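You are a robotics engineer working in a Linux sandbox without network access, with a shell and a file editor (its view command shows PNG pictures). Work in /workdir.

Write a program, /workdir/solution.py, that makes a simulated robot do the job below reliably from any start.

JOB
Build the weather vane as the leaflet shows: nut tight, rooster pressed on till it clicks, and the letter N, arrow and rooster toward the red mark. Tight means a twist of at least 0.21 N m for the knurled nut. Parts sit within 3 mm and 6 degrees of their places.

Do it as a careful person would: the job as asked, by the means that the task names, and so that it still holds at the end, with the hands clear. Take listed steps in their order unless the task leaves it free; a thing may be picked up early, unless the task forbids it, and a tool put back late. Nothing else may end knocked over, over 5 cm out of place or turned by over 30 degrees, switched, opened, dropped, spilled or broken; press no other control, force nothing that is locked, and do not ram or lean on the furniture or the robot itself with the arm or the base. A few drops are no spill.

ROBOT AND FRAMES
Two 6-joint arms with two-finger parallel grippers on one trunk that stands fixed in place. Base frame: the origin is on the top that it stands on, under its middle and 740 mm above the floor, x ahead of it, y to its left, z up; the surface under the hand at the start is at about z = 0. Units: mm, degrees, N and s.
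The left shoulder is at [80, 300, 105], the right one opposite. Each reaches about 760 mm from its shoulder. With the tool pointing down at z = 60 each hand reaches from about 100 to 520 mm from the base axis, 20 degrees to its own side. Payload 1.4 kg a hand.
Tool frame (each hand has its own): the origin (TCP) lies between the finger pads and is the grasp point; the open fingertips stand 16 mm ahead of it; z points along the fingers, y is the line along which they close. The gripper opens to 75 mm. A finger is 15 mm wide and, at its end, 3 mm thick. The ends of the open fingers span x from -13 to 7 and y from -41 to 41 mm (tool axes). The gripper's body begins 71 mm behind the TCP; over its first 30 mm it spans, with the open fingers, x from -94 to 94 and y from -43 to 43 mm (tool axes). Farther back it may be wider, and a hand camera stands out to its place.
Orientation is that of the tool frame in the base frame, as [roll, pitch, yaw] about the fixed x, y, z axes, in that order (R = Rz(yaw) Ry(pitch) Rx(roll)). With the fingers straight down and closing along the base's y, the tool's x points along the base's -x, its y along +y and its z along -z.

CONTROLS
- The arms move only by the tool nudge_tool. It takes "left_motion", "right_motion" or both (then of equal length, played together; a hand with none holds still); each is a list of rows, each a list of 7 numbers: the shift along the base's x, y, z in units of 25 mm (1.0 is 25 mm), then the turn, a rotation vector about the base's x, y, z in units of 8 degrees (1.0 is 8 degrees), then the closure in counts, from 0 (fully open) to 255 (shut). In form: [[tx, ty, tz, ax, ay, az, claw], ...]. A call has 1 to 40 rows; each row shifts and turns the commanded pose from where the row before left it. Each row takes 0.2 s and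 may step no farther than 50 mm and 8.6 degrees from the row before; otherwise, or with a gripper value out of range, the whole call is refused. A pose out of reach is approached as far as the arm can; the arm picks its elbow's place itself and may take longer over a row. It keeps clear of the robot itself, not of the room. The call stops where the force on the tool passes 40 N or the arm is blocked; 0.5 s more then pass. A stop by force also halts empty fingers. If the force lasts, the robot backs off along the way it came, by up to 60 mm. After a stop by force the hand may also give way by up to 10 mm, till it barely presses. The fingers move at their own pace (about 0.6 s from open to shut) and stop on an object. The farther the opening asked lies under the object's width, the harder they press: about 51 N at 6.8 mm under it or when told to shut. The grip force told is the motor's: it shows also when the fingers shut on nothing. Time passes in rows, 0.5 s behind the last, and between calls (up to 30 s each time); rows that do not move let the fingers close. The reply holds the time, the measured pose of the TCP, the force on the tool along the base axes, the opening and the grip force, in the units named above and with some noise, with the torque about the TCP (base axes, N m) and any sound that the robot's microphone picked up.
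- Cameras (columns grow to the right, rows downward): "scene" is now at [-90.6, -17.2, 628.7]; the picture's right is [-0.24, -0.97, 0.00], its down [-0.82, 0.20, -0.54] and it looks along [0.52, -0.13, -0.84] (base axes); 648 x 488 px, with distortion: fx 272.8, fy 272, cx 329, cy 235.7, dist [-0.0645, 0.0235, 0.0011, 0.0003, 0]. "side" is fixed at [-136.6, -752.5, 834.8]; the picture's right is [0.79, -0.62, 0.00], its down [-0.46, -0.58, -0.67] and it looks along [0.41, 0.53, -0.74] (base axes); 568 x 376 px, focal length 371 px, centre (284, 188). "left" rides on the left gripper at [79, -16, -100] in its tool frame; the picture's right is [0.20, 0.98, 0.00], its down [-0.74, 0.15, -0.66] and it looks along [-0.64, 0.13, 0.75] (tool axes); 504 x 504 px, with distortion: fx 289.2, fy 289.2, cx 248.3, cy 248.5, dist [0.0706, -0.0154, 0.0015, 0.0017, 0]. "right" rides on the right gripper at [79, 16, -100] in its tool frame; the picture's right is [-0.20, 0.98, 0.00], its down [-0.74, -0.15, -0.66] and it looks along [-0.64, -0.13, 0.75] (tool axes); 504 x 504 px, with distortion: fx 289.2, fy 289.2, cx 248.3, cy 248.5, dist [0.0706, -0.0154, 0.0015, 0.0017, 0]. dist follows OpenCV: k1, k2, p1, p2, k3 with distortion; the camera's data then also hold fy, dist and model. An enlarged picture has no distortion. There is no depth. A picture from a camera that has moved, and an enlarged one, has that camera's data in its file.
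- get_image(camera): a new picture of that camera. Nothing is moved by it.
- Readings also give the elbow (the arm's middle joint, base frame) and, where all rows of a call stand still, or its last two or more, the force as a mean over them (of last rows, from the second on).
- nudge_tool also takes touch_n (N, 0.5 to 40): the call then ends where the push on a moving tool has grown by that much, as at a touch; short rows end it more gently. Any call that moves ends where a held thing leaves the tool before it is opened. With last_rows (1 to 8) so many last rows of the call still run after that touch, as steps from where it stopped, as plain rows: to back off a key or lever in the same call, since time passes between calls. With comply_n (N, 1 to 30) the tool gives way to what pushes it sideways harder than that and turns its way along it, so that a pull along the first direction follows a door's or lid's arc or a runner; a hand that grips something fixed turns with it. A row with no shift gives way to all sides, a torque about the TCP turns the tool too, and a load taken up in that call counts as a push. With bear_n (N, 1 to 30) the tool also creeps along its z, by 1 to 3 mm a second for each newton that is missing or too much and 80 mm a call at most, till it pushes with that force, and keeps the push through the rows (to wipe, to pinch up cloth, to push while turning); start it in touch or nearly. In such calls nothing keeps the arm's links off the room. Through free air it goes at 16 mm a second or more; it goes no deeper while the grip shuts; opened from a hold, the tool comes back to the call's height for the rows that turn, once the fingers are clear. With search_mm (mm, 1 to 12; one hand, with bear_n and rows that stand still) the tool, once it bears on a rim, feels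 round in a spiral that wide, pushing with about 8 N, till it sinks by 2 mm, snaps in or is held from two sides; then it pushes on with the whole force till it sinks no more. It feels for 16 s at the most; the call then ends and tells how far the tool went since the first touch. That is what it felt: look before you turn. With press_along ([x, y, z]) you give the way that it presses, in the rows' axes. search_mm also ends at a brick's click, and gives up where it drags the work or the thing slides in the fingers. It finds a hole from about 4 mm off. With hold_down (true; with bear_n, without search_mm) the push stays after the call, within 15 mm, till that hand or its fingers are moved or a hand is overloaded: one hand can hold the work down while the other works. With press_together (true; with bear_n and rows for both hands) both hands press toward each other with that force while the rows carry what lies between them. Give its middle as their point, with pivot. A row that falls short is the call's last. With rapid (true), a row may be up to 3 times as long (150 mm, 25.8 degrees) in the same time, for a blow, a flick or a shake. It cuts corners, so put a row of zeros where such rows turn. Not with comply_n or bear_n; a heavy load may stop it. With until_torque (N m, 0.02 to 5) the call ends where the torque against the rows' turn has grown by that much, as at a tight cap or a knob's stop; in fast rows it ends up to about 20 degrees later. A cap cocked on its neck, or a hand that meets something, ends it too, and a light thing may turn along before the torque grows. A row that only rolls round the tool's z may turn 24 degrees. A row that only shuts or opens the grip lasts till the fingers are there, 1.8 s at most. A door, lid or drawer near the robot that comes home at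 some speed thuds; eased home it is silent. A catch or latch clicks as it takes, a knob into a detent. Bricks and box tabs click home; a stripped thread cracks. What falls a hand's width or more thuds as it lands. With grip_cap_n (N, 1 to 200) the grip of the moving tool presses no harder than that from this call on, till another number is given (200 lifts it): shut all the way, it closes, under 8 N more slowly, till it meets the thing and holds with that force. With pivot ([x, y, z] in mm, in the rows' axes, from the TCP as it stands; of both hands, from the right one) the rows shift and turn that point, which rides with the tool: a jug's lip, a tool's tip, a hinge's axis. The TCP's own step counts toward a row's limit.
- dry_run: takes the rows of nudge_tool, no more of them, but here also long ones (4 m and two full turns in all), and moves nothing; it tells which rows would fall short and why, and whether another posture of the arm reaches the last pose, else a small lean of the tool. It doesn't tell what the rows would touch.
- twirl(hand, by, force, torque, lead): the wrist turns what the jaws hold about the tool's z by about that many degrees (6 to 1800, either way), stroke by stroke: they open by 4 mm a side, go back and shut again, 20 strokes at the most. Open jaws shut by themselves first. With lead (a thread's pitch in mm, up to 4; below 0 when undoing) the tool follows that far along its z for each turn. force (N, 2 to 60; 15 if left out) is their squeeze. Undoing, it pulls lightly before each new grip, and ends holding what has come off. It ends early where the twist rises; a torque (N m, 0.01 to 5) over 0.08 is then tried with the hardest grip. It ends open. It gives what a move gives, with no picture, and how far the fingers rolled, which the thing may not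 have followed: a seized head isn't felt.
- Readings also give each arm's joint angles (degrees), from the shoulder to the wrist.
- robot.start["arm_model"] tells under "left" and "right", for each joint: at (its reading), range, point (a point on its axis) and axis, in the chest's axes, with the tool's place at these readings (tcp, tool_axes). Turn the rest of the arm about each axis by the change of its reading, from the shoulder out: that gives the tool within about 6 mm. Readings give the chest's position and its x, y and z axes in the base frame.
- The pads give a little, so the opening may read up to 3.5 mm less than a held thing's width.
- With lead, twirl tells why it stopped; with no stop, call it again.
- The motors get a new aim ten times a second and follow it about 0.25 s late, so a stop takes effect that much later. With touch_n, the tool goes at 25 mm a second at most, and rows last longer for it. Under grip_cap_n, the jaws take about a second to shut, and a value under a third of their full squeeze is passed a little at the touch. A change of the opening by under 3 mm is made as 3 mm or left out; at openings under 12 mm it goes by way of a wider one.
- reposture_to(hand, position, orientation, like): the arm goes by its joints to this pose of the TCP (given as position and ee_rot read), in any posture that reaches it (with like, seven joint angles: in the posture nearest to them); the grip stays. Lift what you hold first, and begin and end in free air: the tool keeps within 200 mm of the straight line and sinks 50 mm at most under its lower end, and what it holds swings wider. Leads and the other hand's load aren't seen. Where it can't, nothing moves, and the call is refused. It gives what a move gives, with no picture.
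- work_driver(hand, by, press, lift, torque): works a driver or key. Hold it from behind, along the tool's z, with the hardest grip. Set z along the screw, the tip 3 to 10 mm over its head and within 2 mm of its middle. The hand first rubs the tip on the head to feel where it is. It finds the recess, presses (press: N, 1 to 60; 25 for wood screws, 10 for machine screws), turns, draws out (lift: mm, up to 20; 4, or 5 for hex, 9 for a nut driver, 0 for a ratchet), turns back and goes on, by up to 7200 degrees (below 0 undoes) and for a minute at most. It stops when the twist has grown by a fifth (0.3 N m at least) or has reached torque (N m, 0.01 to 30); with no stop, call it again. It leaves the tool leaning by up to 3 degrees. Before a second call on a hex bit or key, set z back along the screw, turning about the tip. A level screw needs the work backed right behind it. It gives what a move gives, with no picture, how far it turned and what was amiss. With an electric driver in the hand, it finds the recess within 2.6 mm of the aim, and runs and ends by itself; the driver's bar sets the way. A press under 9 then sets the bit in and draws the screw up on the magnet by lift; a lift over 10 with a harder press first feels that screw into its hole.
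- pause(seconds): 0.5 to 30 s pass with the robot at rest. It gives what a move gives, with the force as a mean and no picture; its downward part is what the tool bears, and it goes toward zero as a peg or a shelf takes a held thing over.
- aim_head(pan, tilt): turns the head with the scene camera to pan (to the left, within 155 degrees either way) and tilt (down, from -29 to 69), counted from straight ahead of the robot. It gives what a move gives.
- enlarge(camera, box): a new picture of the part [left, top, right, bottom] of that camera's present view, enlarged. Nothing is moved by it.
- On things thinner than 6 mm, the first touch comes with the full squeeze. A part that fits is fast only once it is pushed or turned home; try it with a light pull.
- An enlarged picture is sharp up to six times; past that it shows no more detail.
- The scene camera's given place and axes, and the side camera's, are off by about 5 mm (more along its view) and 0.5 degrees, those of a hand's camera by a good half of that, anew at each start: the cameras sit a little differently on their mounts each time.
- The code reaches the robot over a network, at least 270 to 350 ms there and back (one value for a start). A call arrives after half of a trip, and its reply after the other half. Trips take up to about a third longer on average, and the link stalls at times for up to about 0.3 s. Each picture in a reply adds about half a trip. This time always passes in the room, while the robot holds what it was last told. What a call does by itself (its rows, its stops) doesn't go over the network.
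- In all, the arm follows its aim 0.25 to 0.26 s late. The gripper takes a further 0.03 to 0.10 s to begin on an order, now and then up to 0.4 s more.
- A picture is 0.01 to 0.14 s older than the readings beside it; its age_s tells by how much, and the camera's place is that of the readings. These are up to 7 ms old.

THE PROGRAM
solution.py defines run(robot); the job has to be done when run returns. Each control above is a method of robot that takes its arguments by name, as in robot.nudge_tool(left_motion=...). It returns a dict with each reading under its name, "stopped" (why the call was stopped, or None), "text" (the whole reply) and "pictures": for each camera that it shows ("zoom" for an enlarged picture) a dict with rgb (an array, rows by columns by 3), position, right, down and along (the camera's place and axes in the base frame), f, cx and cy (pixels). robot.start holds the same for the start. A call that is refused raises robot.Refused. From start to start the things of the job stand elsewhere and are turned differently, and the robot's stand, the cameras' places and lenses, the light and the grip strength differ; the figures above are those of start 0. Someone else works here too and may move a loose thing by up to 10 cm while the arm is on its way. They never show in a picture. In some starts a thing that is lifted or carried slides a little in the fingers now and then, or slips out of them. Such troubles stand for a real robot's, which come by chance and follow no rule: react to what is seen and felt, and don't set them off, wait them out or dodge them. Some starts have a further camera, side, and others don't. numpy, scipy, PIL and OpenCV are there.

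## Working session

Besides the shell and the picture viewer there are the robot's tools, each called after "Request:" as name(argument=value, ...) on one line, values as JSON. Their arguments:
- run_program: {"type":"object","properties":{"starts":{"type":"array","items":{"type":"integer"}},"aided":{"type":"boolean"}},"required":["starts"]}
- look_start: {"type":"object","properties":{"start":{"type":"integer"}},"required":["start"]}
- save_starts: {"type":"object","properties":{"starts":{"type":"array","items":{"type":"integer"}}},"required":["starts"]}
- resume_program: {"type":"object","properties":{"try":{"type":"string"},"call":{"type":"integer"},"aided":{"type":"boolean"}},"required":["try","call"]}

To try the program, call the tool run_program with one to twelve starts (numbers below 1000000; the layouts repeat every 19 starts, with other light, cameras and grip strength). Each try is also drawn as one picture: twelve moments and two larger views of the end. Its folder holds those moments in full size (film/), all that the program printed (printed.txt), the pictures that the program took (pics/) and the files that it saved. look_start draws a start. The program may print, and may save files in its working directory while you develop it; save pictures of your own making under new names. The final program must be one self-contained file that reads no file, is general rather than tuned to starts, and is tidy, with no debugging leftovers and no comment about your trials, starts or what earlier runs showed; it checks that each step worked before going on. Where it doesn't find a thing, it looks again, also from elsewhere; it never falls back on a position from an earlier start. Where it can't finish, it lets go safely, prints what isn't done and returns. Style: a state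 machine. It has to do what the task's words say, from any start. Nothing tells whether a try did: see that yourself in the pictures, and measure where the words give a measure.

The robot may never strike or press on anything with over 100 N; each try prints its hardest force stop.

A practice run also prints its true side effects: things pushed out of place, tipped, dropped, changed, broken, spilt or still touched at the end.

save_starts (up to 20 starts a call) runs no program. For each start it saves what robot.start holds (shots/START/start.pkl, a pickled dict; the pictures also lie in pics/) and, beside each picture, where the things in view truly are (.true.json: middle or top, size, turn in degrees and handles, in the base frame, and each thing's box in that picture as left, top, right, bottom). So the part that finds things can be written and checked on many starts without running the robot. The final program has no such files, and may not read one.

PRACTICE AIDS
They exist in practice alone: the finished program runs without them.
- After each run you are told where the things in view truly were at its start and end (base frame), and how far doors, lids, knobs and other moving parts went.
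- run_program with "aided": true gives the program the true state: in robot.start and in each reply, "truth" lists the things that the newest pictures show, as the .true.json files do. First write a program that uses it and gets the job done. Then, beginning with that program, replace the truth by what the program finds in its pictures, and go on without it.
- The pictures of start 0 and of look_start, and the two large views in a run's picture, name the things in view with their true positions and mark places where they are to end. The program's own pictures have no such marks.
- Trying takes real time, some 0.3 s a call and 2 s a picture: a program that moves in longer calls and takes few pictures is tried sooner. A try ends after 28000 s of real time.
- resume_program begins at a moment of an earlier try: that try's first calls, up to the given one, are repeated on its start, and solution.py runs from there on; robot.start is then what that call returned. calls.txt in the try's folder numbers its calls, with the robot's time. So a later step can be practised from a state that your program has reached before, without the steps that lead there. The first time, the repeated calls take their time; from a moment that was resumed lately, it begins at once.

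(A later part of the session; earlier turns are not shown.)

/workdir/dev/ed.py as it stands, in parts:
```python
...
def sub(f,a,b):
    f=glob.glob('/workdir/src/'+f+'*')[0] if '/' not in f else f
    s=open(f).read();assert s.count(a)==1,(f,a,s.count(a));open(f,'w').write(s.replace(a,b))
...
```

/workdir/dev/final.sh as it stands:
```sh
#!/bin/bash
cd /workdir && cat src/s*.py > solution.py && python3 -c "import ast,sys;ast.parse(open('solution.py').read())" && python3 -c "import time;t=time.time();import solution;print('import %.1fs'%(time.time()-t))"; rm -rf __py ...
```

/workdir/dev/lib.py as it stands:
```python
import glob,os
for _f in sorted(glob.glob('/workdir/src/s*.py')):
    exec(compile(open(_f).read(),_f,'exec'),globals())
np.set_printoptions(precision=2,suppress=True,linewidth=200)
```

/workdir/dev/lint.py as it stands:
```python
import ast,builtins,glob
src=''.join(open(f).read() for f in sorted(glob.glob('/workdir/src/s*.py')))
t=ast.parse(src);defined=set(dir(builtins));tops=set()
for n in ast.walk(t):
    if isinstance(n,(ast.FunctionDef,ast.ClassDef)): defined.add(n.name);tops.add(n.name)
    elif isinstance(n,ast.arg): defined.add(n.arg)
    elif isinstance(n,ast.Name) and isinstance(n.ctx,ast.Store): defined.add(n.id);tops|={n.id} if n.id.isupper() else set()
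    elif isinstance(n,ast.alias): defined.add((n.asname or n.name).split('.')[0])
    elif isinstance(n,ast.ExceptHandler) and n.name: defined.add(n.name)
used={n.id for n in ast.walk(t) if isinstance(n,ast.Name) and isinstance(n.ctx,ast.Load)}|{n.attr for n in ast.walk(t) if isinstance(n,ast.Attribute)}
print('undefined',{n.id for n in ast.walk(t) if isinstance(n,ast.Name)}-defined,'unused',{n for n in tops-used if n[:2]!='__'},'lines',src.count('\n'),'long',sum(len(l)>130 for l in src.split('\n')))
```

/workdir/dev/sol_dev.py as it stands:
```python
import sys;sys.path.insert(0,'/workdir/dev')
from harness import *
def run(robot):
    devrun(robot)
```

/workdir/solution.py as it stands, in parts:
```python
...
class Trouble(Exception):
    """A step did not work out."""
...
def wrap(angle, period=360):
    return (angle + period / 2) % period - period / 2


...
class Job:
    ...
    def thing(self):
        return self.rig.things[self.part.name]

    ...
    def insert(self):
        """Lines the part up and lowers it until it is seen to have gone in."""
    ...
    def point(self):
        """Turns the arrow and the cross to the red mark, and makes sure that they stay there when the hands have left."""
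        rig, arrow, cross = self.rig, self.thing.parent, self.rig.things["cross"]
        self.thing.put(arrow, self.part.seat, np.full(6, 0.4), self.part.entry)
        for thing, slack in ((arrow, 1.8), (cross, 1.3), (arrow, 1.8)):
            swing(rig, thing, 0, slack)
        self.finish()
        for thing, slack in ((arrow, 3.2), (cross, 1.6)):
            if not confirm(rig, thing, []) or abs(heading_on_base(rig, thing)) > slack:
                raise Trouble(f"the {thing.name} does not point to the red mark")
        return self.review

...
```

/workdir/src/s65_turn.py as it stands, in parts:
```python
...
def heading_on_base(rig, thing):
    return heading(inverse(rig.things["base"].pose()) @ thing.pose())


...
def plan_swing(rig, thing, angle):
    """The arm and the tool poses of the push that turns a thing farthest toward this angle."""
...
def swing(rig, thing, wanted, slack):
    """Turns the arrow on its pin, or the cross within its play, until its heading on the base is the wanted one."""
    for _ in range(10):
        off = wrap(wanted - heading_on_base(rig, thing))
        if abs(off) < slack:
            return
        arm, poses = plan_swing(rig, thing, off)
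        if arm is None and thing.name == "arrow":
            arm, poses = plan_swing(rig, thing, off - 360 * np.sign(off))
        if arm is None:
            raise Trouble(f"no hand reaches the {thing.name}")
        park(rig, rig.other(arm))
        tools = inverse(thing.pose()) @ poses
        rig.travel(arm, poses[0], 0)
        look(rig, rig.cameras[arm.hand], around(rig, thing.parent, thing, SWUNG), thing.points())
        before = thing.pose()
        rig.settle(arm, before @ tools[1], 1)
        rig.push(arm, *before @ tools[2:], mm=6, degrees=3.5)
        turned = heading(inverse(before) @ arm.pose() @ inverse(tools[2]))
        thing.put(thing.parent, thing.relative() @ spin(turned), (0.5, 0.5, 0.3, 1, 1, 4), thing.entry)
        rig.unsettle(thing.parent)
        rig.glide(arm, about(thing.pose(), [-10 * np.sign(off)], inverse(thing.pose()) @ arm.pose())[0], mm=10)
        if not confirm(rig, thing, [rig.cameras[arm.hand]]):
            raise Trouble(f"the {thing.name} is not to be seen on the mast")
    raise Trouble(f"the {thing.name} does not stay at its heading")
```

View /workdir/v/a.png

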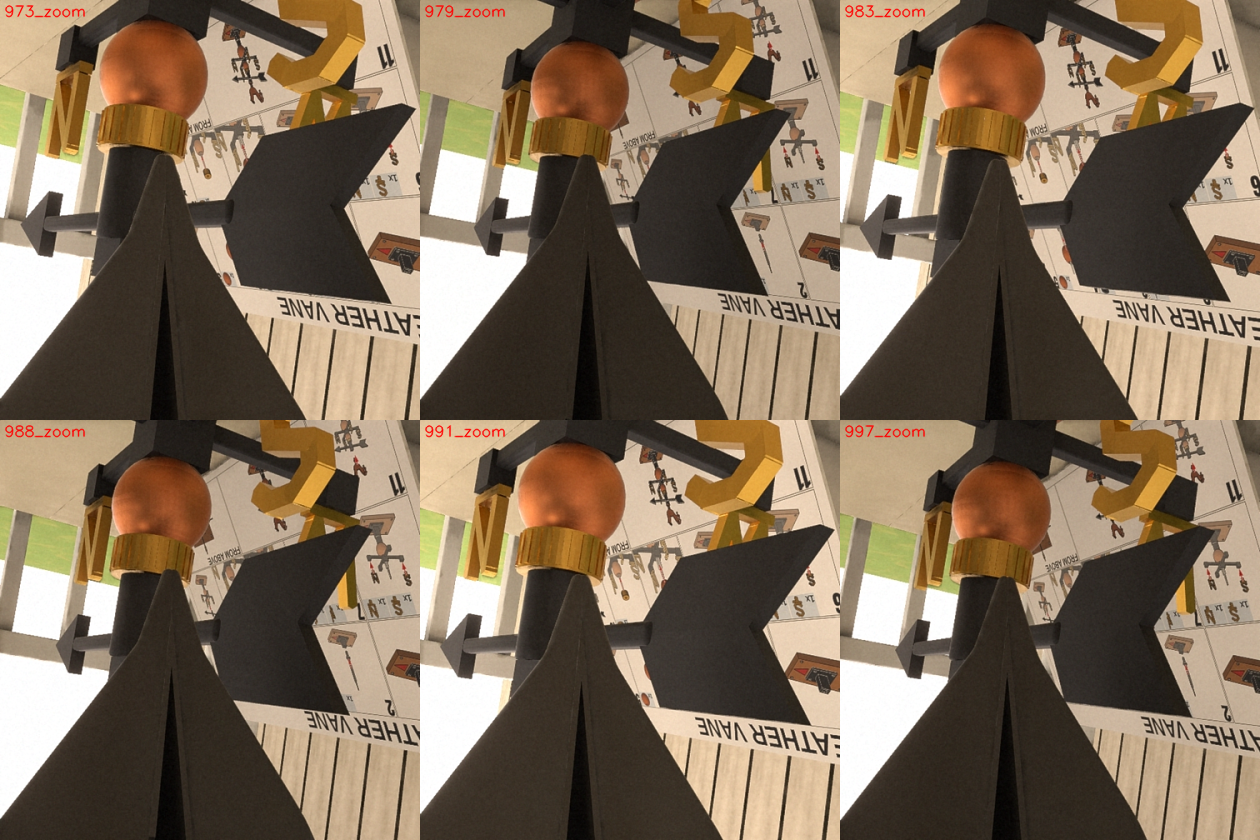

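```bash
cd /workdir; grep -n '"W"' src/*.py | cut -c1-260; cat dev/ed.py; cat dev/mk.sh; cat dev/harness.py | head -150
```

```text
src/s25_parts.py:12:    "W": outline("""-11.5 4.7 -6.8 4.7 0 21.8 6.8 4.7 11.5 4.7 20.1 40.6 17.5 42.5 14.3 41.8 8.4 16.8 2.3 32.3 -2.3 32.3
src/s25_parts.py:28:         "W": shift(30, -45, 26), "E": shift(90, -45, 26)}
src/s55_grips.py:117:    on_cross("W", 90, 90, (-20.2, 20.2), (0, 180)), on_cross("E", 270, 90, (-13.2, 14.8)),
import glob
def sub(f,a,b):
    f=glob.glob('/workdir/src/'+f+'*')[0] if '/' not in f else f
    s=open(f).read();assert s.count(a)==1,(f,a,s.count(a));open(f,'w').write(s.replace(a,b))
def cut(f,a,z,b):
    """replace from a up to (not including) z"""
    f=glob.glob('/workdir/src/'+f+'*')[0] if '/' not in f else f
    s=open(f).read();assert s.count(a)==1,(f,a,s.count(a));i=s.index(a);j=s.index(z,i+1) if z else len(s);open(f,'w').write(s[:i]+b+s[j:])
#!/bin/bash
# mk.sh [checkpoint path] : writes the dev stub
if [ -z "$1" ]; then cp /workdir/dev/sol_dev.py /workdir/solution.py; else
cat > /workdir/solution.py <<EOT
import sys;sys.path.insert(0,'/workdir/dev')
from harness import *
def run(robot):
    devrun(robot,'$(realpath $1)')
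EOT
fi
"""Logging, overlays and checkpoints for practice runs."""
from sim2 import *
import lib,sys,os,re
class Proxy:
    def __init__(s,robot,n=0): s.r=robot;s.n=n;s.start=robot.start;s.Refused=robot.Refused;s.last=None;s.verbose=False;s.truth={}
    def __getattr__(s,name):
        def call(**kw):
            r=getattr(s.r,name)(**kw);s.n+=1
            for t in r.get('truth') or []: s.truth[TN.get(t['name'],t['name'])]=t
            if name=='nudge_tool':
                s.last=r;h='left' if 'left_motion' in kw else 'right';rows=np.array(kw[h+'_motion']);opt={k:v for k,v in kw.items() if 'motion' not in k}
                extra=r['text'].split('\n')
                extra=' | '.join(l for l in extra if not l.startswith(('left_','right_','t:','chest','head')) and 'joints allow' not in l)
                LOG('#%d t%.1f %s n%d d%s c%d %s -> p%s F%s M%s gap%.1f/%.0f %s'%(s.n,r['t'],h[0],len(rows),np.round(rows[:,:6].sum(0)*[25,25,25,8,8,8],1),rows[-1,6],opt or '',r[h+'_position'],r.get(h+'_mean force') or r[h+'_contact_force'],r[h+'_torque'],r[h+'_finger_gap'],r[h+'_finger_force'],extra))
            return r
        return call
def LOG(*a):
    with open('log.txt','a') as f: print(re.sub(' +',' ',' '.join(map(str,a))),file=f)
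def overlay(view,shape,where,faces,col,im,k=1):
    e=Edges(view,shape,where,faces,1500)
    for u in e.pixels:
        u=(u+0.5)*k-0.5;cv2.circle(im,(int(u[0]*16),int(u[1]*16)),7,col,-1,cv2.LINE_AA,4)
_M=lib.Match.__init__
CUR={'robot':None}
def _match(self,view,shape,expected,covariance,faces,*a,**k):
    t0=time.process_time();_M(self,view,shape,expected,covariance,faces,*a,**k)
    if CUR['robot'] is None: return
    name=next((n for n,s in SHAPES.items() if s is shape),'other');n=CUR['robot'].n
    if not hasattr(view,'im'): view.im=(255*(view.rgb[...,::-1]/255.)**0.75).astype(np.uint8)
    overlay(view,shape,self.pose,faces,(0,255,0) if self.found>0.55 else (0,0,255),view.im)
    os.makedirs('ov',exist_ok=True);cv2.imwrite('ov/%04d.jpg'%n,view.im,[1,90])
    if self.count:
        os.makedirs('m',exist_ok=True)
        if not os.path.exists('m/%04d.png'%n): cv2.imwrite('m/%04d.png'%n,view.rgb[...,::-1])
        near=faces[(faces[...,2].min(1)<expected[2,3]+150)].astype(np.float32)
        pickle.dump(dict(focal=view.focal,centre=view.centre,name=name,expected=expected,covariance=covariance,faces=near,pose=self.pose,found=self.found),open('m/%04d_%s.pkl'%(n,name),'wb'))
    if self.count: LOG('   @%d %-10s found %.2f n%d off%s sd%s cpu%.1f'%(n,name,self.found,self.count,np.round(difference(self.pose,expected),1),np.round(np.sqrt(np.diag(covariance)),1),time.process_time()-t0))
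lib.Match.__init__=_match
def begin(robot,n=0):
    p=CUR['robot']=Proxy(robot,n);return p
def checkpoint(rig,tag,**more):
    r=rig.robot;rig.robot=None
    pickle.dump((rig,r.n,more),open('ck_%s.pkl'%tag.replace(' ','_'),'wb'));rig.robot=r;LOG('== checkpoint',tag,'call',r.n);print('ck',tag,r.n,end='; ')
def restore(robot,path):
    rig,n,more=pickle.load(open(path,'rb'));rig.robot=begin(robot,n)
    for t in rig.things.values():
        t.shape=SHAPES[t.name]
        if not hasattr(t,'entry'): t.entry=PART[t.name].entry if t.parent else 0
    for a in rig.arms.values():
        if not hasattr(a,'aim'): a.aim=a.read
    return rig,more
def which_start():
    return int(os.path.basename(os.getcwd()).split('start')[1].split('_')[0])

def load_match(f):
    d=pickle.load(open(f,'rb'));rgb=cv2.imread(f[:f.rindex('/')+5]+'.png')[...,::-1]
    d['view']=View(dict(right=(1,0,0),down=(0,1,0),along=(0,0,1),position=(0,0,0),f=d['focal'][0],fy=d['focal'][1],cx=d['centre'][0]+.5,cy=d['centre'][1]+.5,rgb=rgb));d['file']=f
    return d


STATES='wake survey choose find offer_arrow pick shove carry put_down set_down insert click release check tighten point review finish recover give_up inspect_all hand_over'.split()
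def _wrap(name):
    f=getattr(lib.Job,name)
    @functools.wraps(f)
    def g(self):
        r=self.rig.robot;part=self.todo[0].name if self.todo else '-'
        LOG('== %s %s call %d t%.0f real%.0f'%(name,part,r.n,r.last['t'] if r.last else 0,time.time()-T0))
        if name in('choose','tighten','point','recover','insert','finish'):
            self.rig.robot=None;pickle.dump((self,name,r.n),open('ck_%04d_%s_%s.pkl'%(r.n,name,part.replace(' ','')),'wb'));self.rig.robot=r
        if time.time()-T0>LIMIT[0]: raise RuntimeError('abort: real time')
        try: nxt=f(self)
        except Exception as e:
            LOG('!! TROUBLE',name,part,'call',r.n,repr(e))
            if part in 'NSWE' and ('nowhere' in repr(e) or self.tries>12) and not any(a.load for a in self.rig.arms.values()):
                LOG('!! SKIP',part);print('SKIP',part);self.todo.pop(0);self.begin_step();return self.choose
            if 'nowhere' in repr(e) or self.tries>12: raise RuntimeError('abort: '+repr(e))
            raise
        hs=lambda:' '.join('%s %.1f'%(n,heading(inverse(self.rig.things['base'].pose())@self.rig.things[n].pose())) for n in('mast','cross','arrow') if self.rig.things[n].bearers()[0].name=='base')
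        if name=='check': LOG('SEAT',part,difference(self.rig.things[part].relative(),self.leg.berth.seat),hs())
        if name in('tighten','finish'): LOG('SEAT --',hs(),'base',self.rig.things['base'].pose()[:3,3].round(1),'%.1f'%heading(self.rig.things['base'].pose()))
        return nxt
    setattr(lib.Job,name,g)
T0=time.time();LIMIT=[4500]
for _n in STATES:
    if hasattr(lib.Job,_n): _wrap(_n)
def _log_fn(name,after):
    f=getattr(lib,name)
    def g(*a,**k):
        v=f(*a,**k);after(v,*a,**k);return v
    setattr(lib,name,g)
_log_fn('inspect',lambda v,rig,leg,c:LOG('OFF',leg.arm.load.name,difference(inverse(leg.berth.pose()@spin(leg.turn))@leg.arm.load.pose(),np.eye(4)),'grip',difference(leg.arm.load.relative()@leg.hold.tool,np.eye(4))))
def _plan(l):
  if not l.berth: return LOG('PLAN shove',l.arm.hand,l.hold.width)
  LOG('PLAN',l.hold.name,l.arm.hand,'tilt',tilt_of(l.hold),'w',l.hold.width,'cost %.1f'%l.cost,'turn',l.turn,'skew',l.side and l.side[1],'->',l.berth.host and l.berth.host.name,'final' if l.berth.final else 'aloft' if l.berth.aloft else 'rest',l.berth.place()[:3,3].round())
_log_fn('reach_for',lambda *a:None)
_rf=lib.reach_for
def _reach(rig,thing,leg): _plan(leg);return _rf(rig,thing,leg)
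lib.reach_for=_reach
_log_fn('plan_placing',lambda v,*a:v and _plan(v))
_sb=lib.Site.best
def _best(s,r,solids):
    keep,CUR['robot']=CUR['robot'],None;v=_sb(s,r,solids);CUR['robot']=keep
    if keep and v[1] is not None:
        view,eye,faces,_=s.sights[-1];im=view.rgb[...,::-1].copy();overlay(view,s.shape,eye@v[1],faces,(255,0,0),im);os.makedirs('ov',exist_ok=True);cv2.imwrite('ov/%04d.jpg'%keep.n,im)
        LOG('HUNT site call',keep.n,len(s.sights),s.spot.round(),'%.2f'%v[0],v[1][:3,3].round(),'up',v[1][2,:3],'yaw %.0f'%heading(v[1]))
    return v
lib.Site.best=_best
_log_fn('make_sure',lambda v,rig,part,w:LOG('HUNT sure',v,rig.things[part.name].pose()[:3,3].round(1),'up',rig.things[part.name].pose()[2,:3],'low %.1f'%rig.things[part.name].points()[:,2].min()))
_log_fn('look_at_load',lambda v,rig,arm:LOG('LOAD',v,rig.belief[arm.load.name]))
_log_fn('plan_strokes',lambda v,rig:LOG('PLAN strokes',v[0].hand,tilt_of(v[1]),v[2:]))
_log_fn('heading_on_base',lambda v,rig,t:LOG('HEADING %s %.1f'%(t.name,v),'call',rig.robot.n))
def _wl(name):
    f=getattr(lib.Wrench,name)
    def g(s,*a):
        v=f(s,*a);LOG('NUT',name,v,s.nut.relative()[:3,3],'Mz %.2f'%s.arm.torque[2]);return v
    setattr(lib.Wrench,name,g)
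_wl('look');_wl('pull')
def devrun(robot,ck=None,only=None,thud=False,state=None):
    if ck:
        job,name,n=pickle.load(open(ck,'rb'));job.rig.robot=begin(robot,n)
        for t in job.rig.things.values(): t.shape=SHAPES[t.name]
        job.todo=[PARTS[p.name] for p in job.todo]
        for k,v in dict(tries=0,shunned=[],hitches=0,spot=None,repairs=0).items():
            if not hasattr(job,k): setattr(job,k,v)
        if not hasattr(job.rig,'random'): job.rig.random=np.random.default_rng(0)
        if not hasattr(job.rig,'clicked'): job.rig.clicked=False
        job.home=job.choose;job.rig.time=getattr(job.rig,'time',0)
        if thud or not hasattr(job.rig,'thudded'): job.rig.thudded=thud
        name=state or name
    else: job,name=lib.Job(begin(robot)),'wake'
    if only: job.todo=[PARTS[n] for n in only]
    try: job.run(getattr(job,name))
    except Exception:
        import traceback;print(traceback.format_exc()[-1500:]);LOG(traceback.format_exc())
    print('base %.1f'%heading(job.rig.things['base'].pose()),'calls',job.rig.robot.n,'real %d'%(time.time()-T0))
```

```bash
cd /workdir && cat > /tmp/e.py <<'EOF'
import sys;sys.path.insert(0,'/workdir/dev')
from ed import *
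sub('s65','''until its heading on the base is the wanted one."""
    for _ in range(10):
        off = wrap(wanted - heading_on_base(rig, thing))
        if abs(off) < slack:
            return
        arm, poses = plan_swing(rig, thing, off)
''','''until its heading on the base is the wanted one."""
    beyond = 0  # a push that leaves the thing where it was is followed by a longer one
    for _ in range(10):
        off = wrap(wanted - heading_on_base(rig, thing))
        if abs(off) < slack:
            return
        arm, poses = plan_swing(rig, thing, off + beyond * np.sign(off))
''')
sub('s65','''            raise Trouble(f"the {thing.name} is not to be seen on the mast")
    raise Trouble(f"the {thing.name} does not stay''','''            raise Trouble(f"the {thing.name} is not to be seen on the mast")
        unmoved = abs(wrap(heading_on_base(rig, thing) + off - wanted)) < 1
        beyond = min(beyond + slack / 2, 2 * slack) if unmoved else 0
    raise Trouble(f"the {thing.name} does not stay''')
sub('s70','((arrow, 1.8), (cross, 1.3), (arrow, 1.8))','((arrow, 2), (cross, 1.3), (arrow, 2))')
EOF
python3 /tmp/e.py && sed -n '/^def swing/,$p' src/s65_turn.py && bash dev/final.sh && python3 dev/lint.py && cp solution.py v/solution_056.py && rm -rf src_bak13 && cp -r src src_bak13
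```

```text
def swing(rig, thing, wanted, slack):
    """Turns the arrow on its pin, or the cross within its play, until its heading on the base is the wanted one."""
    beyond = 0  # a push that leaves the thing where it was is followed by a longer one
    for _ in range(10):
        off = wrap(wanted - heading_on_base(rig, thing))
        if abs(off) < slack:
            return
        arm, poses = plan_swing(rig, thing, off + beyond * np.sign(off))
        if arm is None and thing.name == "arrow":
            arm, poses = plan_swing(rig, thing, off - 360 * np.sign(off))
        if arm is None:
            raise Trouble(f"no hand reaches the {thing.name}")
        park(rig, rig.other(arm))
        tools = inverse(thing.pose()) @ poses
        rig.travel(arm, poses[0], 0)
        look(rig, rig.cameras[arm.hand], around(rig, thing.parent, thing, SWUNG), thing.points())
        before = thing.pose()
        rig.settle(arm, before @ tools[1], 1)
        rig.push(arm, *before @ tools[2:], mm=6, degrees=3.5)
        turned = heading(inverse(before) @ arm.pose() @ inverse(tools[2]))
        thing.put(thing.parent, thing.relative() @ spin(turned), (0.5, 0.5, 0.3, 1, 1, 4), thing.entry)
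        rig.unsettle(thing.parent)
        rig.glide(arm, about(thing.pose(), [-10 * np.sign(off)], inverse(thing.pose()) @ arm.pose())[0], mm=10)
        if not confirm(rig, thing, [rig.cameras[arm.hand]]):
            raise Trouble(f"the {thing.name} is not to be seen on the mast")
        unmoved = abs(wrap(heading_on_base(rig, thing) + off - wanted)) < 1
        beyond = min(beyond + slack / 2, 2 * slack) if unmoved else 0
    raise Trouble(f"the {thing.name} does not stay at its heading")


import 1.2s
undefined set() unused set() lines 3100 long 0
```

```bash
cd /workdir && for s in 193 194 195 196 197 198 199 200 201 202 203 204; do echo -n "$s: "; tail -1 runs/055_start$s/calls.txt | cut -c1-60; done; df -h /workdir | tail -1; du -sh runs
```

```text
193: 645 1284.2 s nudge_tool
194: 823 1677.6 s nudge_tool
195: 722 1434.9 s nudge_tool
196: 641 1328.3 s nudge_tool
197: 711 1496.2 s nudge_tool
198: 704 1404.7 s nudge_tool
199: 665 1305.6 s nudge_tool
200: 740 1608.8 s nudge_tool
201: 711 1450.4 s nudge_tool
202: 734 1519.0 s nudge_tool
203: 1944 3400.4 s nudge_tool
204: 864 1794.3 s nudge_tool
/dev/vda        252G   25G   57G  30% /
23G	runs
```

Request:
run_program(starts=[203,205,206,207,208,209,210,211,212,213,214,215], aided=false)

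```text
start 203: the program ran to its end; ended at 1780 s after 849 calls; force stops 0; side effects: none; picture: runs/056_start203/film.png
truly, at the start (base frame, mm): vane mast middle [388.0, 126.0, 115.0], turned -81.0 degrees; spacer sleeve middle [307.0, -465.0, 13.0], turned -149.0 degrees; large copper ball middle [433.0, -286.0, 25.0], turned -65.0 degrees; compass cross middle [183.0, -98.0, 12.0], turned -19.0 degrees; north letter middle [282.0, 220.0, 41.0], turned -81.0 degrees; east letter middle [301.0, 102.0, 41.0], turned -81.0 degrees; south letter middle [272.0, 279.0, 41.0], turned -81.0 degrees; west letter middle [291.0, 161.0, 41.0], turned -81.0 degrees; small copper ball middle [251.0, -287.0, 16.0], turned 75.0 degrees; vane arrow middle [506.0, -12.0, 23.0], turned 103.0 degrees; knurled nut middle [399.0, -424.0, 7.0], turned -104.0 degrees; copper rooster middle [366.0, 263.0, 70.0], turned -81.0 degrees; letter holder middle [331.0, 198.0, 22.0], turned -81.0 degrees; arrow stand middle [500.0, 170.0, 16.0], turned -90.0 degrees; weather vane leaflet middle [669.0, -374.0, 133.0], turned -85.0 degrees; porch watering can middle [740.0, 300.0, 151.0], turned -85.0 degrees
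truly, at the end (base frame, mm): vane mast middle [390.0, -100.0, 128.0], turned -89.0 degrees; spacer sleeve middle [390.0, -100.0, 73.0], turned -84.0 degrees; large copper ball middle [390.0, -100.0, 111.0], turned -20.0 degrees; compass cross middle [390.0, -100.0, 148.0], turned 0.0 degrees; north letter middle [390.0, -185.0, 169.0], turned -90.0 degrees; east letter middle [305.0, -99.0, 169.0], turned 0.0 degrees; south letter middle [391.0, -15.0, 169.0], turned -90.0 degrees; west letter middle [475.0, -100.0, 169.0], turned 180.0 degrees; small copper ball middle [391.0, -100.0, 176.0], turned 91.0 degrees; vane arrow middle [390.0, -106.0, 229.0], turned -88.0 degrees; knurled nut middle [390.0, -100.0, 199.0], turned -80.0 degrees; copper rooster middle [389.0, -91.0, 296.0], turned -88.0 degrees; letter holder middle [329.0, 194.0, 22.0], turned -80.0 degrees
put_down: the W slipped out of the fingers
pick: the small ball is not where it was

start 205: the program ran to its end; ended at 1483 s after 714 calls; force stops 0; side effects: none; picture: runs/056_start205/film.png
truly, at the start (base frame, mm): vane mast middle [397.0, 248.0, 115.0], turned -72.0 degrees; spacer sleeve middle [343.0, 101.0, 13.0], turned -144.0 degrees; large copper ball middle [242.0, -236.0, 25.0], turned 110.0 degrees; compass cross middle [428.0, -298.0, 12.0], turned 137.0 degrees; north letter middle [277.0, 325.0, 41.0], turned -72.0 degrees; east letter middle [314.0, 211.0, 41.0], turned -72.0 degrees; south letter middle [259.0, 382.0, 41.0], turned -72.0 degrees; west letter middle [296.0, 268.0, 41.0], turned -72.0 degrees; small copper ball middle [268.0, -25.0, 16.0], turned -177.0 degrees; vane arrow middle [567.0, 174.0, 23.0], turned -66.0 degrees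; knurled nut middle [133.0, -211.0, 7.0], turned -100.0 degrees; copper rooster middle [354.0, 381.0, 70.0], turned -72.0 degrees; letter holder middle [329.0, 310.0, 22.0], turned -72.0 degrees; arrow stand middle [519.0, 223.0, 16.0], turned -85.0 degrees; weather vane leaflet middle [699.0, -235.0, 133.0], turned -91.0 degrees; porch watering can middle [740.0, 400.0, 151.0], turned -85.0 degrees
truly, at the end (base frame, mm): vane mast middle [390.0, 0.0, 128.0], turned -89.0 degrees; spacer sleeve middle [389.0, 0.0, 73.0], turned 165.0 degrees; large copper ball middle [390.0, 0.0, 111.0], turned -170.0 degrees; compass cross middle [390.0, 0.0, 148.0], turned 180.0 degrees; north letter middle [390.0, -85.0, 169.0], turned -91.0 degrees; east letter middle [305.0, 0.0, 169.0], turned 0.0 degrees; south letter middle [390.0, 85.0, 169.0], turned -90.0 degrees; west letter middle [475.0, 0.0, 169.0], turned 0.0 degrees; small copper ball middle [390.0, 0.0, 176.0], turned -160.0 degrees; vane arrow middle [390.0, -6.0, 229.0], turned -88.0 degrees; knurled nut middle [390.0, 0.0, 199.0], turned 15.0 degrees; copper rooster middle [390.0, 10.0, 296.0], turned -88.0 degrees; letter holder middle [329.0, 310.0, 22.0], turned -72.0 degrees
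pick: there is no room to take the sleeve like this
pick: the large ball is not where it was

start 206: the program ran to its end; ended at 1490 s after 785 calls; force stops 0; side effects: none; picture: runs/056_start206/film.png
truly, at the start (base frame, mm): vane mast middle [349.0, 200.0, 115.0], turned -93.0 degrees; spacer sleeve middle [305.0, -415.0, 13.0], turned -43.0 degrees; large copper ball middle [120.0, -147.0, 25.0], turned 143.0 degrees; compass cross middle [420.0, -196.0, 12.0], turned 99.0 degrees; north letter middle [265.0, 315.0, 41.0], turned -93.0 degrees; east letter middle [258.0, 195.0, 41.0], turned -93.0 degrees; south letter middle [269.0, 375.0, 41.0], turned -93.0 degrees; west letter middle [262.0, 255.0, 41.0], turned -93.0 degrees; small copper ball middle [260.0, -157.0, 16.0], turned 95.0 degrees; vane arrow middle [567.0, 275.0, 23.0], turned 101.0 degrees; knurled nut middle [423.0, -382.0, 7.0], turned 37.0 degrees; copper rooster middle [357.0, 339.0, 70.0], turned -93.0 degrees; letter holder middle [308.0, 282.0, 22.0], turned -93.0 degrees; arrow stand middle [543.0, 198.0, 16.0], turned -97.0 degrees; weather vane leaflet middle [679.0, -288.0, 133.0], turned -90.0 degrees; porch watering can middle [740.0, 400.0, 151.0], turned -85.0 degrees
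truly, at the end (base frame, mm): vane mast middle [390.0, 0.0, 128.0], turned 179.0 degrees; spacer sleeve middle [390.0, 0.0, 73.0], turned 25.0 degrees; large copper ball middle [390.0, 0.0, 111.0], turned -164.0 degrees; compass cross middle [390.0, 0.0, 148.0], turned 90.0 degrees; north letter middle [390.0, -85.0, 169.0], turned -90.0 degrees; east letter middle [305.0, 0.0, 169.0], turned 0.0 degrees; south letter middle [390.0, 85.0, 169.0], turned -90.0 degrees; west letter middle [475.0, 0.0, 169.0], turned -180.0 degrees; small copper ball middle [390.0, 0.0, 176.0], turned 104.0 degrees; vane arrow middle [390.0, -7.0, 229.0], turned -91.0 degrees; knurled nut middle [390.0, 0.0, 199.0], turned 75.0 degrees; copper rooster middle [391.0, 9.0, 296.0], turned -91.0 degrees; letter holder middle [309.0, 281.0, 22.0], turned -93.0 degrees
pick: the E slipped out of the fingers

start 207: the program ran to its end; ended at 1355 s after 738 calls; force stops 0; side effects: none; picture: runs/056_start207/film.png
truly, at the start (base frame, mm): vane mast middle [336.0, 105.0, 115.0], turned -100.0 degrees; spacer sleeve middle [533.0, -64.0, 13.0], turned 166.0 degrees; large copper ball middle [199.0, -526.0, 25.0], turned 113.0 degrees; compass cross middle [447.0, -284.0, 12.0], turned 86.0 degrees; north letter middle [267.0, 229.0, 41.0], turned -100.0 degrees; east letter middle [245.0, 111.0, 41.0], turned -100.0 degrees; south letter middle [278.0, 288.0, 41.0], turned -100.0 degrees; west letter middle [256.0, 170.0, 41.0], turned -100.0 degrees; small copper ball middle [361.0, -468.0, 16.0], turned -70.0 degrees; vane arrow middle [532.0, 167.0, 24.0], turned -92.0 degrees; knurled nut middle [430.0, -422.0, 7.0], turned 24.0 degrees; copper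 rooster middle [361.0, 242.0, 70.0], turned -100.0 degrees; letter holder middle [306.0, 192.0, 22.0], turned -100.0 degrees; arrow stand middle [498.0, 96.0, 16.0], turned -70.0 degrees; weather vane leaflet middle [697.0, -420.0, 133.0], turned -95.0 degrees; porch watering can middle [740.0, 300.0, 151.0], turned -85.0 degrees
truly, at the end (base frame, mm): vane mast middle [390.0, -100.0, 128.0], turned -178.0 degrees; spacer sleeve middle [390.0, -100.0, 73.0], turned 126.0 degrees; large copper ball middle [390.0, -100.0, 111.0], turned -146.0 degrees; compass cross middle [390.0, -100.0, 148.0], turned 89.0 degrees; north letter middle [389.0, -185.0, 169.0], turned -91.0 degrees; east letter middle [305.0, -99.0, 169.0], turned -1.0 degrees; south letter middle [391.0, -15.0, 169.0], turned -91.0 degrees; west letter middle [475.0, -101.0, 169.0], turned 179.0 degrees; small copper ball middle [390.0, -100.0, 176.0], turned -5.0 degrees; vane arrow middle [390.0, -107.0, 229.0], turned -90.0 degrees; knurled nut middle [390.0, -100.0, 199.0], turned 52.0 degrees; copper rooster middle [390.0, -91.0, 296.0], turned -89.0 degrees; letter holder middle [306.0, 192.0, 22.0], turned -100.0 degrees

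start 208: the program ran to its end; ended at 1528 s after 785 calls; force stops 0; side effects: none; picture: runs/056_start208/film.png
truly, at the start (base frame, mm): vane mast middle [273.0, 5.0, 115.0], turned -117.0 degrees; spacer sleeve middle [529.0, -118.0, 13.0], turned -41.0 degrees; large copper ball middle [282.0, -243.0, 25.0], turned 118.0 degrees; compass cross middle [457.0, -420.0, 12.0], turned 110.0 degrees; north letter middle [242.0, 144.0, 41.0], turned -117.0 degrees; east letter middle [188.0, 37.0, 41.0], turned -117.0 degrees; south letter middle [269.0, 197.0, 41.0], turned -117.0 degrees; west letter middle [215.0, 91.0, 41.0], turned -117.0 degrees; small copper ball middle [137.0, -525.0, 16.0], turned -39.0 degrees; vane arrow middle [588.0, 49.0, 23.0], turned -96.0 degrees; knurled nut middle [98.0, -460.0, 7.0], turned 101.0 degrees; copper rooster middle [336.0, 129.0, 70.0], turned -117.0 degrees; letter holder middle [269.0, 97.0, 22.0], turned -117.0 degrees; arrow stand middle [500.0, 70.0, 16.0], turned -90.0 degrees; weather vane leaflet middle [707.0, -441.0, 133.0], turned -92.0 degrees; porch watering can middle [740.0, 200.0, 151.0], turned -85.0 degrees
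truly, at the end (base frame, mm): vane mast middle [390.0, -200.0, 128.0], turned 180.0 degrees; spacer sleeve middle [391.0, -200.0, 73.0], turned -17.0 degrees; large copper ball middle [390.0, -200.0, 111.0], turned 73.0 degrees; compass cross middle [390.0, -200.0, 148.0], turned 90.0 degrees; north letter middle [390.0, -284.0, 169.0], turned -90.0 degrees; east letter middle [305.0, -199.0, 169.0], turned 0.0 degrees; south letter middle [391.0, -115.0, 169.0], turned -90.0 degrees; west letter middle [475.0, -200.0, 169.0], turned 180.0 degrees; small copper ball middle [390.0, -200.0, 176.0], turned 85.0 degrees; vane arrow middle [391.0, -206.0, 229.0], turned -91.0 degrees; knurled nut middle [390.0, -200.0, 199.0], turned -123.0 degrees; copper rooster middle [391.0, -191.0, 296.0], turned -91.0 degrees
pick: the cross is not where it was
pick: the small ball has moved

start 209: the program ran to its end; ended at 1284 s after 639 calls; force stops 0; side effects: none; picture: runs/056_start209/film.png
truly, at the start (base frame, mm): vane mast middle [314.0, 95.0, 115.0], turned -99.0 degrees; spacer sleeve middle [161.0, 5.0, 13.0], turned 146.0 degrees; large copper ball middle [164.0, -115.0, 25.0], turned 89.0 degrees; compass cross middle [379.0, -433.0, 12.0], turned -101.0 degrees; north letter middle [242.0, 217.0, 41.0], turned -99.0 degrees; east letter middle [224.0, 99.0, 41.0], turned -99.0 degrees; south letter middle [251.0, 276.0, 41.0], turned -99.0 degrees; west letter middle [233.0, 158.0, 41.0], turned -99.0 degrees; small copper ball middle [157.0, -261.0, 16.0], turned 141.0 degrees; vane arrow middle [534.0, 23.0, 23.0], turned 82.0 degrees; knurled nut middle [52.0, -500.0, 7.0], turned 145.0 degrees; copper rooster middle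 [335.0, 232.0, 70.0], turned -99.0 degrees; arrow stand middle [450.0, 170.0, 16.0], turned -90.0 degrees; letter holder middle [282.0, 181.0, 22.0], turned -99.0 degrees; weather vane leaflet middle [632.0, -455.0, 133.0], turned -96.0 degrees; porch watering can middle [690.0, 300.0, 151.0], turned -85.0 degrees
truly, at the end (base frame, mm): vane mast middle [340.0, -100.0, 128.0], turned -179.0 degrees; spacer sleeve middle [339.0, -100.0, 73.0], turned 143.0 degrees; large copper ball middle [340.0, -100.0, 111.0], turned 105.0 degrees; compass cross middle [340.0, -100.0, 148.0], turned -91.0 degrees; north letter middle [339.0, -185.0, 169.0], turned -91.0 degrees; east letter middle [255.0, -100.0, 169.0], turned -1.0 degrees; south letter middle [341.0, -15.0, 169.0], turned -91.0 degrees; west letter middle [424.0, -101.0, 169.0], turned 180.0 degrees; small copper ball middle [339.0, -100.0, 176.0], turned -139.0 degrees; vane arrow middle [340.0, -106.0, 229.0], turned -90.0 degrees; knurled nut middle [340.0, -100.0, 199.0], turned -65.0 degrees; copper rooster middle [340.0, -91.0, 296.0], turned -90.0 degrees; letter holder middle [281.0, 181.0, 22.0], turned -99.0 degrees; weather vane leaflet middle [632.0, -455.0, 133.0], turned -96.0 degrees

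start 210: the program ran to its end; ended at 1780 s after 781 calls; force stops 0; side effects: none; picture: runs/056_start210/film.png
truly, at the start (base frame, mm): vane mast middle [368.0, 27.0, 115.0], turned -89.0 degrees; spacer sleeve middle [454.0, -526.0, 13.0], turned 82.0 degrees; large copper ball middle [286.0, -545.0, 25.0], turned -94.0 degrees; compass cross middle [388.0, -345.0, 12.0], turned 13.0 degrees; north letter middle [276.0, 136.0, 41.0], turned -89.0 degrees; east letter middle [278.0, 16.0, 41.0], turned -89.0 degrees; south letter middle [276.0, 196.0, 41.0], turned -89.0 degrees; west letter middle [277.0, 76.0, 41.0], turned -89.0 degrees; small copper ball middle [175.0, -184.0, 16.0], turned -115.0 degrees; vane arrow middle [174.0, 195.0, 23.0], turned -77.0 degrees; knurled nut middle [165.0, -302.0, 7.0], turned -73.0 degrees; copper rooster middle [366.0, 166.0, 70.0], turned -89.0 degrees; arrow stand middle [450.0, 120.0, 16.0], turned -90.0 degrees; letter holder middle [322.0, 106.0, 22.0], turned -89.0 degrees; weather vane leaflet middle [634.0, -453.0, 133.0], turned -93.0 degrees; porch watering can middle [690.0, 250.0, 151.0], turned -85.0 degrees
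truly, at the end (base frame, mm): vane mast middle [340.0, -150.0, 128.0], turned 88.0 degrees; spacer sleeve middle [340.0, -149.0, 73.0], turned 125.0 degrees; large copper ball middle [340.0, -150.0, 111.0], turned -30.0 degrees; compass cross middle [340.0, -150.0, 148.0], turned 1.0 degrees; north letter middle [341.0, -235.0, 169.0], turned -89.0 degrees; east letter middle [255.0, -151.0, 169.0], turned 1.0 degrees; south letter middle [339.0, -65.0, 169.0], turned -89.0 degrees; west letter middle [425.0, -149.0, 169.0], turned -179.0 degrees; small copper ball middle [340.0, -150.0, 176.0], turned -72.0 degrees; vane arrow middle [341.0, -156.0, 229.0], turned -90.0 degrees; knurled nut middle [340.0, -150.0, 199.0], turned -94.0 degrees; copper rooster middle [340.0, -141.0, 296.0], turned -90.0 degrees; weather vane leaflet middle [634.0, -453.0, 133.0], turned -93.0 degrees
insert: the mast is not to be seen
carry: the small ball slipped out of the fingers
shove: the small ball is not where it was

start 211: the program ran to its end; ended at 1570 s after 790 calls; force stops 0; side effects: none; picture: runs/056_start211/film.png
truly, at the start (base frame, mm): vane mast middle [355.0, 221.0, 115.0], turned -100.0 degrees; spacer sleeve middle [550.0, 65.0, 13.0], turned -175.0 degrees; large copper ball middle [116.0, -426.0, 25.0], turned 173.0 degrees; compass cross middle [353.0, -260.0, 12.0], turned -10.0 degrees; north letter middle [285.0, 345.0, 41.0], turned -100.0 degrees; east letter middle [264.0, 226.0, 41.0], turned -100.0 degrees; south letter middle [295.0, 404.0, 41.0], turned -100.0 degrees; west letter middle [275.0, 285.0, 41.0], turned -100.0 degrees; small copper ball middle [537.0, -60.0, 16.0], turned 86.0 degrees; vane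 arrow middle [548.0, 236.0, 24.0], turned -122.0 degrees; knurled nut middle [455.0, -481.0, 7.0], turned 153.0 degrees; copper rooster middle [378.0, 358.0, 70.0], turned -100.0 degrees; letter holder middle [324.0, 307.0, 22.0], turned -100.0 degrees; arrow stand middle [527.0, 189.0, 16.0], turned -105.0 degrees; weather vane leaflet middle [667.0, -368.0, 133.0], turned -92.0 degrees; porch watering can middle [740.0, 400.0, 151.0], turned -85.0 degrees
truly, at the end (base frame, mm): vane mast middle [390.0, 0.0, 128.0], turned -180.0 degrees; spacer sleeve middle [389.0, 0.0, 73.0], turned 168.0 degrees; large copper ball middle [390.0, 0.0, 111.0], turned -144.0 degrees; compass cross middle [390.0, -1.0, 148.0], turned -1.0 degrees; north letter middle [389.0, -86.0, 169.0], turned -91.0 degrees; east letter middle [305.0, 1.0, 169.0], turned -1.0 degrees; south letter middle [391.0, 85.0, 169.0], turned -91.0 degrees; small copper ball middle [390.0, -1.0, 176.0], turned 87.0 degrees; vane arrow middle [391.0, -7.0, 229.0], turned -90.0 degrees; knurled nut middle [390.0, 0.0, 199.0], turned -155.0 degrees; copper rooster middle [391.0, 9.0, 296.0], turned -90.0 degrees; letter holder middle [324.0, 307.0, 22.0], turned -99.0 degrees

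start 212: the program ran to its end; ended at 1550 s after 825 calls; force stops 0; side effects: none; picture: runs/056_start212/film.png
truly, at the start (base frame, mm): vane mast middle [279.0, 31.0, 115.0], turned -41.0 degrees; spacer sleeve middle [210.0, -169.0, 13.0], turned -178.0 degrees; large copper ball middle [688.0, -493.0, 25.0], turned -100.0 degrees; compass cross middle [571.0, -286.0, 12.0], turned 120.0 degrees; north letter middle [137.0, 35.0, 41.0], turned -41.0 degrees; east letter middle [228.0, -43.0, 41.0], turned -41.0 degrees; south letter middle [92.0, 74.0, 41.0], turned -41.0 degrees; west letter middle [182.0, -4.0, 41.0], turned -41.0 degrees; small copper ball middle [304.0, -348.0, 16.0], turned -85.0 degrees; vane arrow middle [457.0, 29.0, 23.0], turned -145.0 degrees; knurled nut middle [393.0, -574.0, 7.0], turned 8.0 degrees; copper rooster middle [174.0, 122.0, 70.0], turned -41.0 degrees; porch watering can middle [382.0, 382.0, 151.0], turned -40.0 degrees; arrow stand middle [304.0, 120.0, 16.0], turned -45.0 degrees; letter holder middle [189.0, 49.0, 22.0], turned -41.0 degrees; weather vane leaflet middle [828.0, -169.0, 133.0], turned -38.0 degrees
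truly, at the end (base frame, mm): vane mast middle [417.0, -148.0, 128.0], turned -44.0 degrees; spacer sleeve middle [417.0, -148.0, 73.0], turned -155.0 degrees; large copper ball middle [417.0, -149.0, 111.0], turned -17.0 degrees; compass cross middle [418.0, -148.0, 148.0], turned 135.0 degrees; north letter middle [478.0, -208.0, 169.0], turned -45.0 degrees; east letter middle [358.0, -208.0, 169.0], turned 45.0 degrees; south letter middle [357.0, -89.0, 169.0], turned -46.0 degrees; west letter middle [478.0, -88.0, 169.0], turned -135.0 degrees; small copper ball middle [418.0, -148.0, 176.0], turned -40.0 degrees; vane arrow middle [422.0, -153.0, 229.0], turned -44.0 degrees; knurled nut middle [417.0, -148.0, 199.0], turned 62.0 degrees; copper rooster middle [411.0, -142.0, 296.0], turned -44.0 degrees; porch watering can middle [382.0, 382.0, 151.0], turned -40.0 degrees; arrow stand middle [304.0, 120.0, 16.0], turned -45.0 degrees; letter holder middle [189.0, 50.0, 22.0], turned -41.0 degrees
carry: the large ball slipped out of the fingers

start 213: the program ran to its end; ended at 1466 s after 759 calls; force stops 0; side effects: none; picture: runs/056_start213/film.png
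truly, at the start (base frame, mm): vane mast middle [311.0, -141.0, 115.0], turned -57.0 degrees; spacer sleeve middle [220.0, -764.0, 13.0], turned 177.0 degrees; large copper ball middle [260.0, -405.0, 25.0], turned 5.0 degrees; compass cross middle [370.0, -603.0, 12.0], turned 11.0 degrees; north letter middle [176.0, -97.0, 41.0], turned -57.0 degrees; east letter middle [241.0, -198.0, 41.0], turned -57.0 degrees; south letter middle [144.0, -47.0, 41.0], turned -57.0 degrees; west letter middle [209.0, -147.0, 41.0], turned -57.0 degrees; small copper ball middle [107.0, -512.0, 16.0], turned -86.0 degrees; vane arrow middle [508.0, -182.0, 23.0], turned -115.0 degrees; knurled nut middle [330.0, -807.0, 7.0], turned -126.0 degrees; copper rooster middle [236.0, -24.0, 70.0], turned -57.0 degrees; arrow stand middle [441.0, -51.0, 16.0], turned -78.0 degrees; letter holder middle [230.0, -98.0, 22.0], turned -57.0 degrees; porch watering can middle [740.0, 100.0, 151.0], turned -85.0 degrees; weather vane leaflet middle [718.0, -591.0, 133.0], turned -86.0 degrees
truly, at the end (base frame, mm): vane mast middle [390.0, -300.0, 128.0], turned -89.0 degrees; spacer sleeve middle [391.0, -300.0, 73.0], turned -107.0 degrees; large copper ball middle [390.0, -300.0, 111.0], turned 70.0 degrees; compass cross middle [390.0, -300.0, 148.0], turned 90.0 degrees; north letter middle [391.0, -385.0, 169.0], turned -90.0 degrees; east letter middle [306.0, -300.0, 169.0], turned 0.0 degrees; south letter middle [390.0, -215.0, 169.0], turned -90.0 degrees; west letter middle [475.0, -300.0, 169.0], turned 179.0 degrees; small copper ball middle [391.0, -300.0, 176.0], turned -25.0 degrees; vane arrow middle [391.0, -307.0, 229.0], turned -89.0 degrees; knurled nut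 middle [390.0, -300.0, 199.0], turned -87.0 degrees; copper rooster middle [390.0, -291.0, 296.0], turned -89.0 degrees
survey: the left hand's camera did not find the base
pick: the small ball is not where it was
pick: the nut has moved

start 214: the program ran to its end; ended at 1445 s after 740 calls; force stops 0; side effects: none; picture: runs/056_start214/film.png
truly, at the start (base frame, mm): vane mast middle [331.0, -62.0, 115.0], turned -98.0 degrees; spacer sleeve middle [227.0, -223.0, 13.0], turned -88.0 degrees; large copper ball middle [186.0, -587.0, 25.0], turned 31.0 degrees; compass cross middle [360.0, -498.0, 12.0], turned 100.0 degrees; north letter middle [258.0, 60.0, 41.0], turned -98.0 degrees; east letter middle [240.0, -59.0, 41.0], turned -98.0 degrees; south letter middle [266.0, 119.0, 41.0], turned -98.0 degrees; west letter middle [249.0, 1.0, 41.0], turned -98.0 degrees; small copper ball middle [275.0, -680.0, 16.0], turned -79.0 degrees; vane arrow middle [535.0, 59.0, 23.0], turned -91.0 degrees; knurled nut middle [43.0, -445.0, 7.0], turned -15.0 degrees; copper rooster middle [351.0, 76.0, 70.0], turned -98.0 degrees; arrow stand middle [450.0, 20.0, 16.0], turned -90.0 degrees; weather vane leaflet middle [668.0, -461.0, 133.0], turned -86.0 degrees; letter holder middle [298.0, 24.0, 22.0], turned -98.0 degrees; porch watering can middle [690.0, 150.0, 151.0], turned -85.0 degrees
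truly, at the end (base frame, mm): vane mast middle [340.0, -250.0, 128.0], turned -179.0 degrees; spacer sleeve middle [341.0, -250.0, 73.0], turned -165.0 degrees; large copper ball middle [341.0, -250.0, 111.0], turned 116.0 degrees; compass cross middle [340.0, -250.0, 148.0], turned 90.0 degrees; north letter middle [340.0, -335.0, 169.0], turned -90.0 degrees; east letter middle [256.0, -250.0, 169.0], turned 0.0 degrees; south letter middle [341.0, -166.0, 169.0], turned -90.0 degrees; west letter middle [425.0, -250.0, 169.0], turned -179.0 degrees; small copper ball middle [341.0, -250.0, 176.0], turned -9.0 degrees; vane arrow middle [341.0, -257.0, 229.0], turned -89.0 degrees; knurled nut middle [340.0, -250.0, 199.0], turned 134.0 degrees; copper rooster middle [340.0, -241.0, 296.0], turned -89.0 degrees

start 215: the program ran to its end; ended at 1240 s after 627 calls; force stops 0; side effects: none; picture: runs/056_start215/film.png
truly, at the start (base frame, mm): vane mast middle [327.0, 29.0, 115.0], turned -73.0 degrees; spacer sleeve middle [181.0, -587.0, 13.0], turned -16.0 degrees; large copper ball middle [127.0, -672.0, 25.0], turned 161.0 degrees; compass cross middle [345.0, -443.0, 12.0], turned 166.0 degrees; north letter middle [209.0, 109.0, 41.0], turned -73.0 degrees; east letter middle [244.0, -6.0, 41.0], turned -73.0 degrees; south letter middle [192.0, 166.0, 41.0], turned -73.0 degrees; west letter middle [226.0, 52.0, 41.0], turned -73.0 degrees; small copper ball middle [274.0, -151.0, 16.0], turned 102.0 degrees; vane arrow middle [584.0, 95.0, 23.0], turned -81.0 degrees; knurled nut middle [262.0, -287.0, 7.0], turned 178.0 degrees; copper rooster middle [287.0, 163.0, 70.0], turned -73.0 degrees; letter holder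 middle [261.0, 93.0, 22.0], turned -73.0 degrees; arrow stand middle [500.0, 70.0, 16.0], turned -90.0 degrees; weather vane leaflet middle [629.0, -530.0, 133.0], turned -100.0 degrees; porch watering can middle [740.0, 200.0, 151.0], turned -85.0 degrees
truly, at the end (base frame, mm): vane mast middle [390.0, -200.0, 128.0], turned -88.0 degrees; spacer sleeve middle [390.0, -200.0, 73.0], turned 91.0 degrees; large copper ball middle [390.0, -200.0, 111.0], turned -89.0 degrees; compass cross middle [390.0, -200.0, 148.0], turned 179.0 degrees; north letter middle [389.0, -285.0, 169.0], turned -91.0 degrees; east letter middle [305.0, -199.0, 169.0], turned 0.0 degrees; south letter middle [391.0, -115.0, 169.0], turned -91.0 degrees; west letter middle [475.0, -201.0, 169.0], turned 180.0 degrees; small copper ball middle [389.0, -200.0, 176.0], turned 164.0 degrees; vane arrow middle [390.0, -207.0, 229.0], turned -90.0 degrees; knurled nut middle [390.0, -200.0, 199.0], turned -154.0 degrees; copper rooster middle [390.0, -191.0, 296.0], turned -90.0 degrees; weather vane leaflet middle [629.0, -530.0, 133.0], turned -100.0 degrees
```

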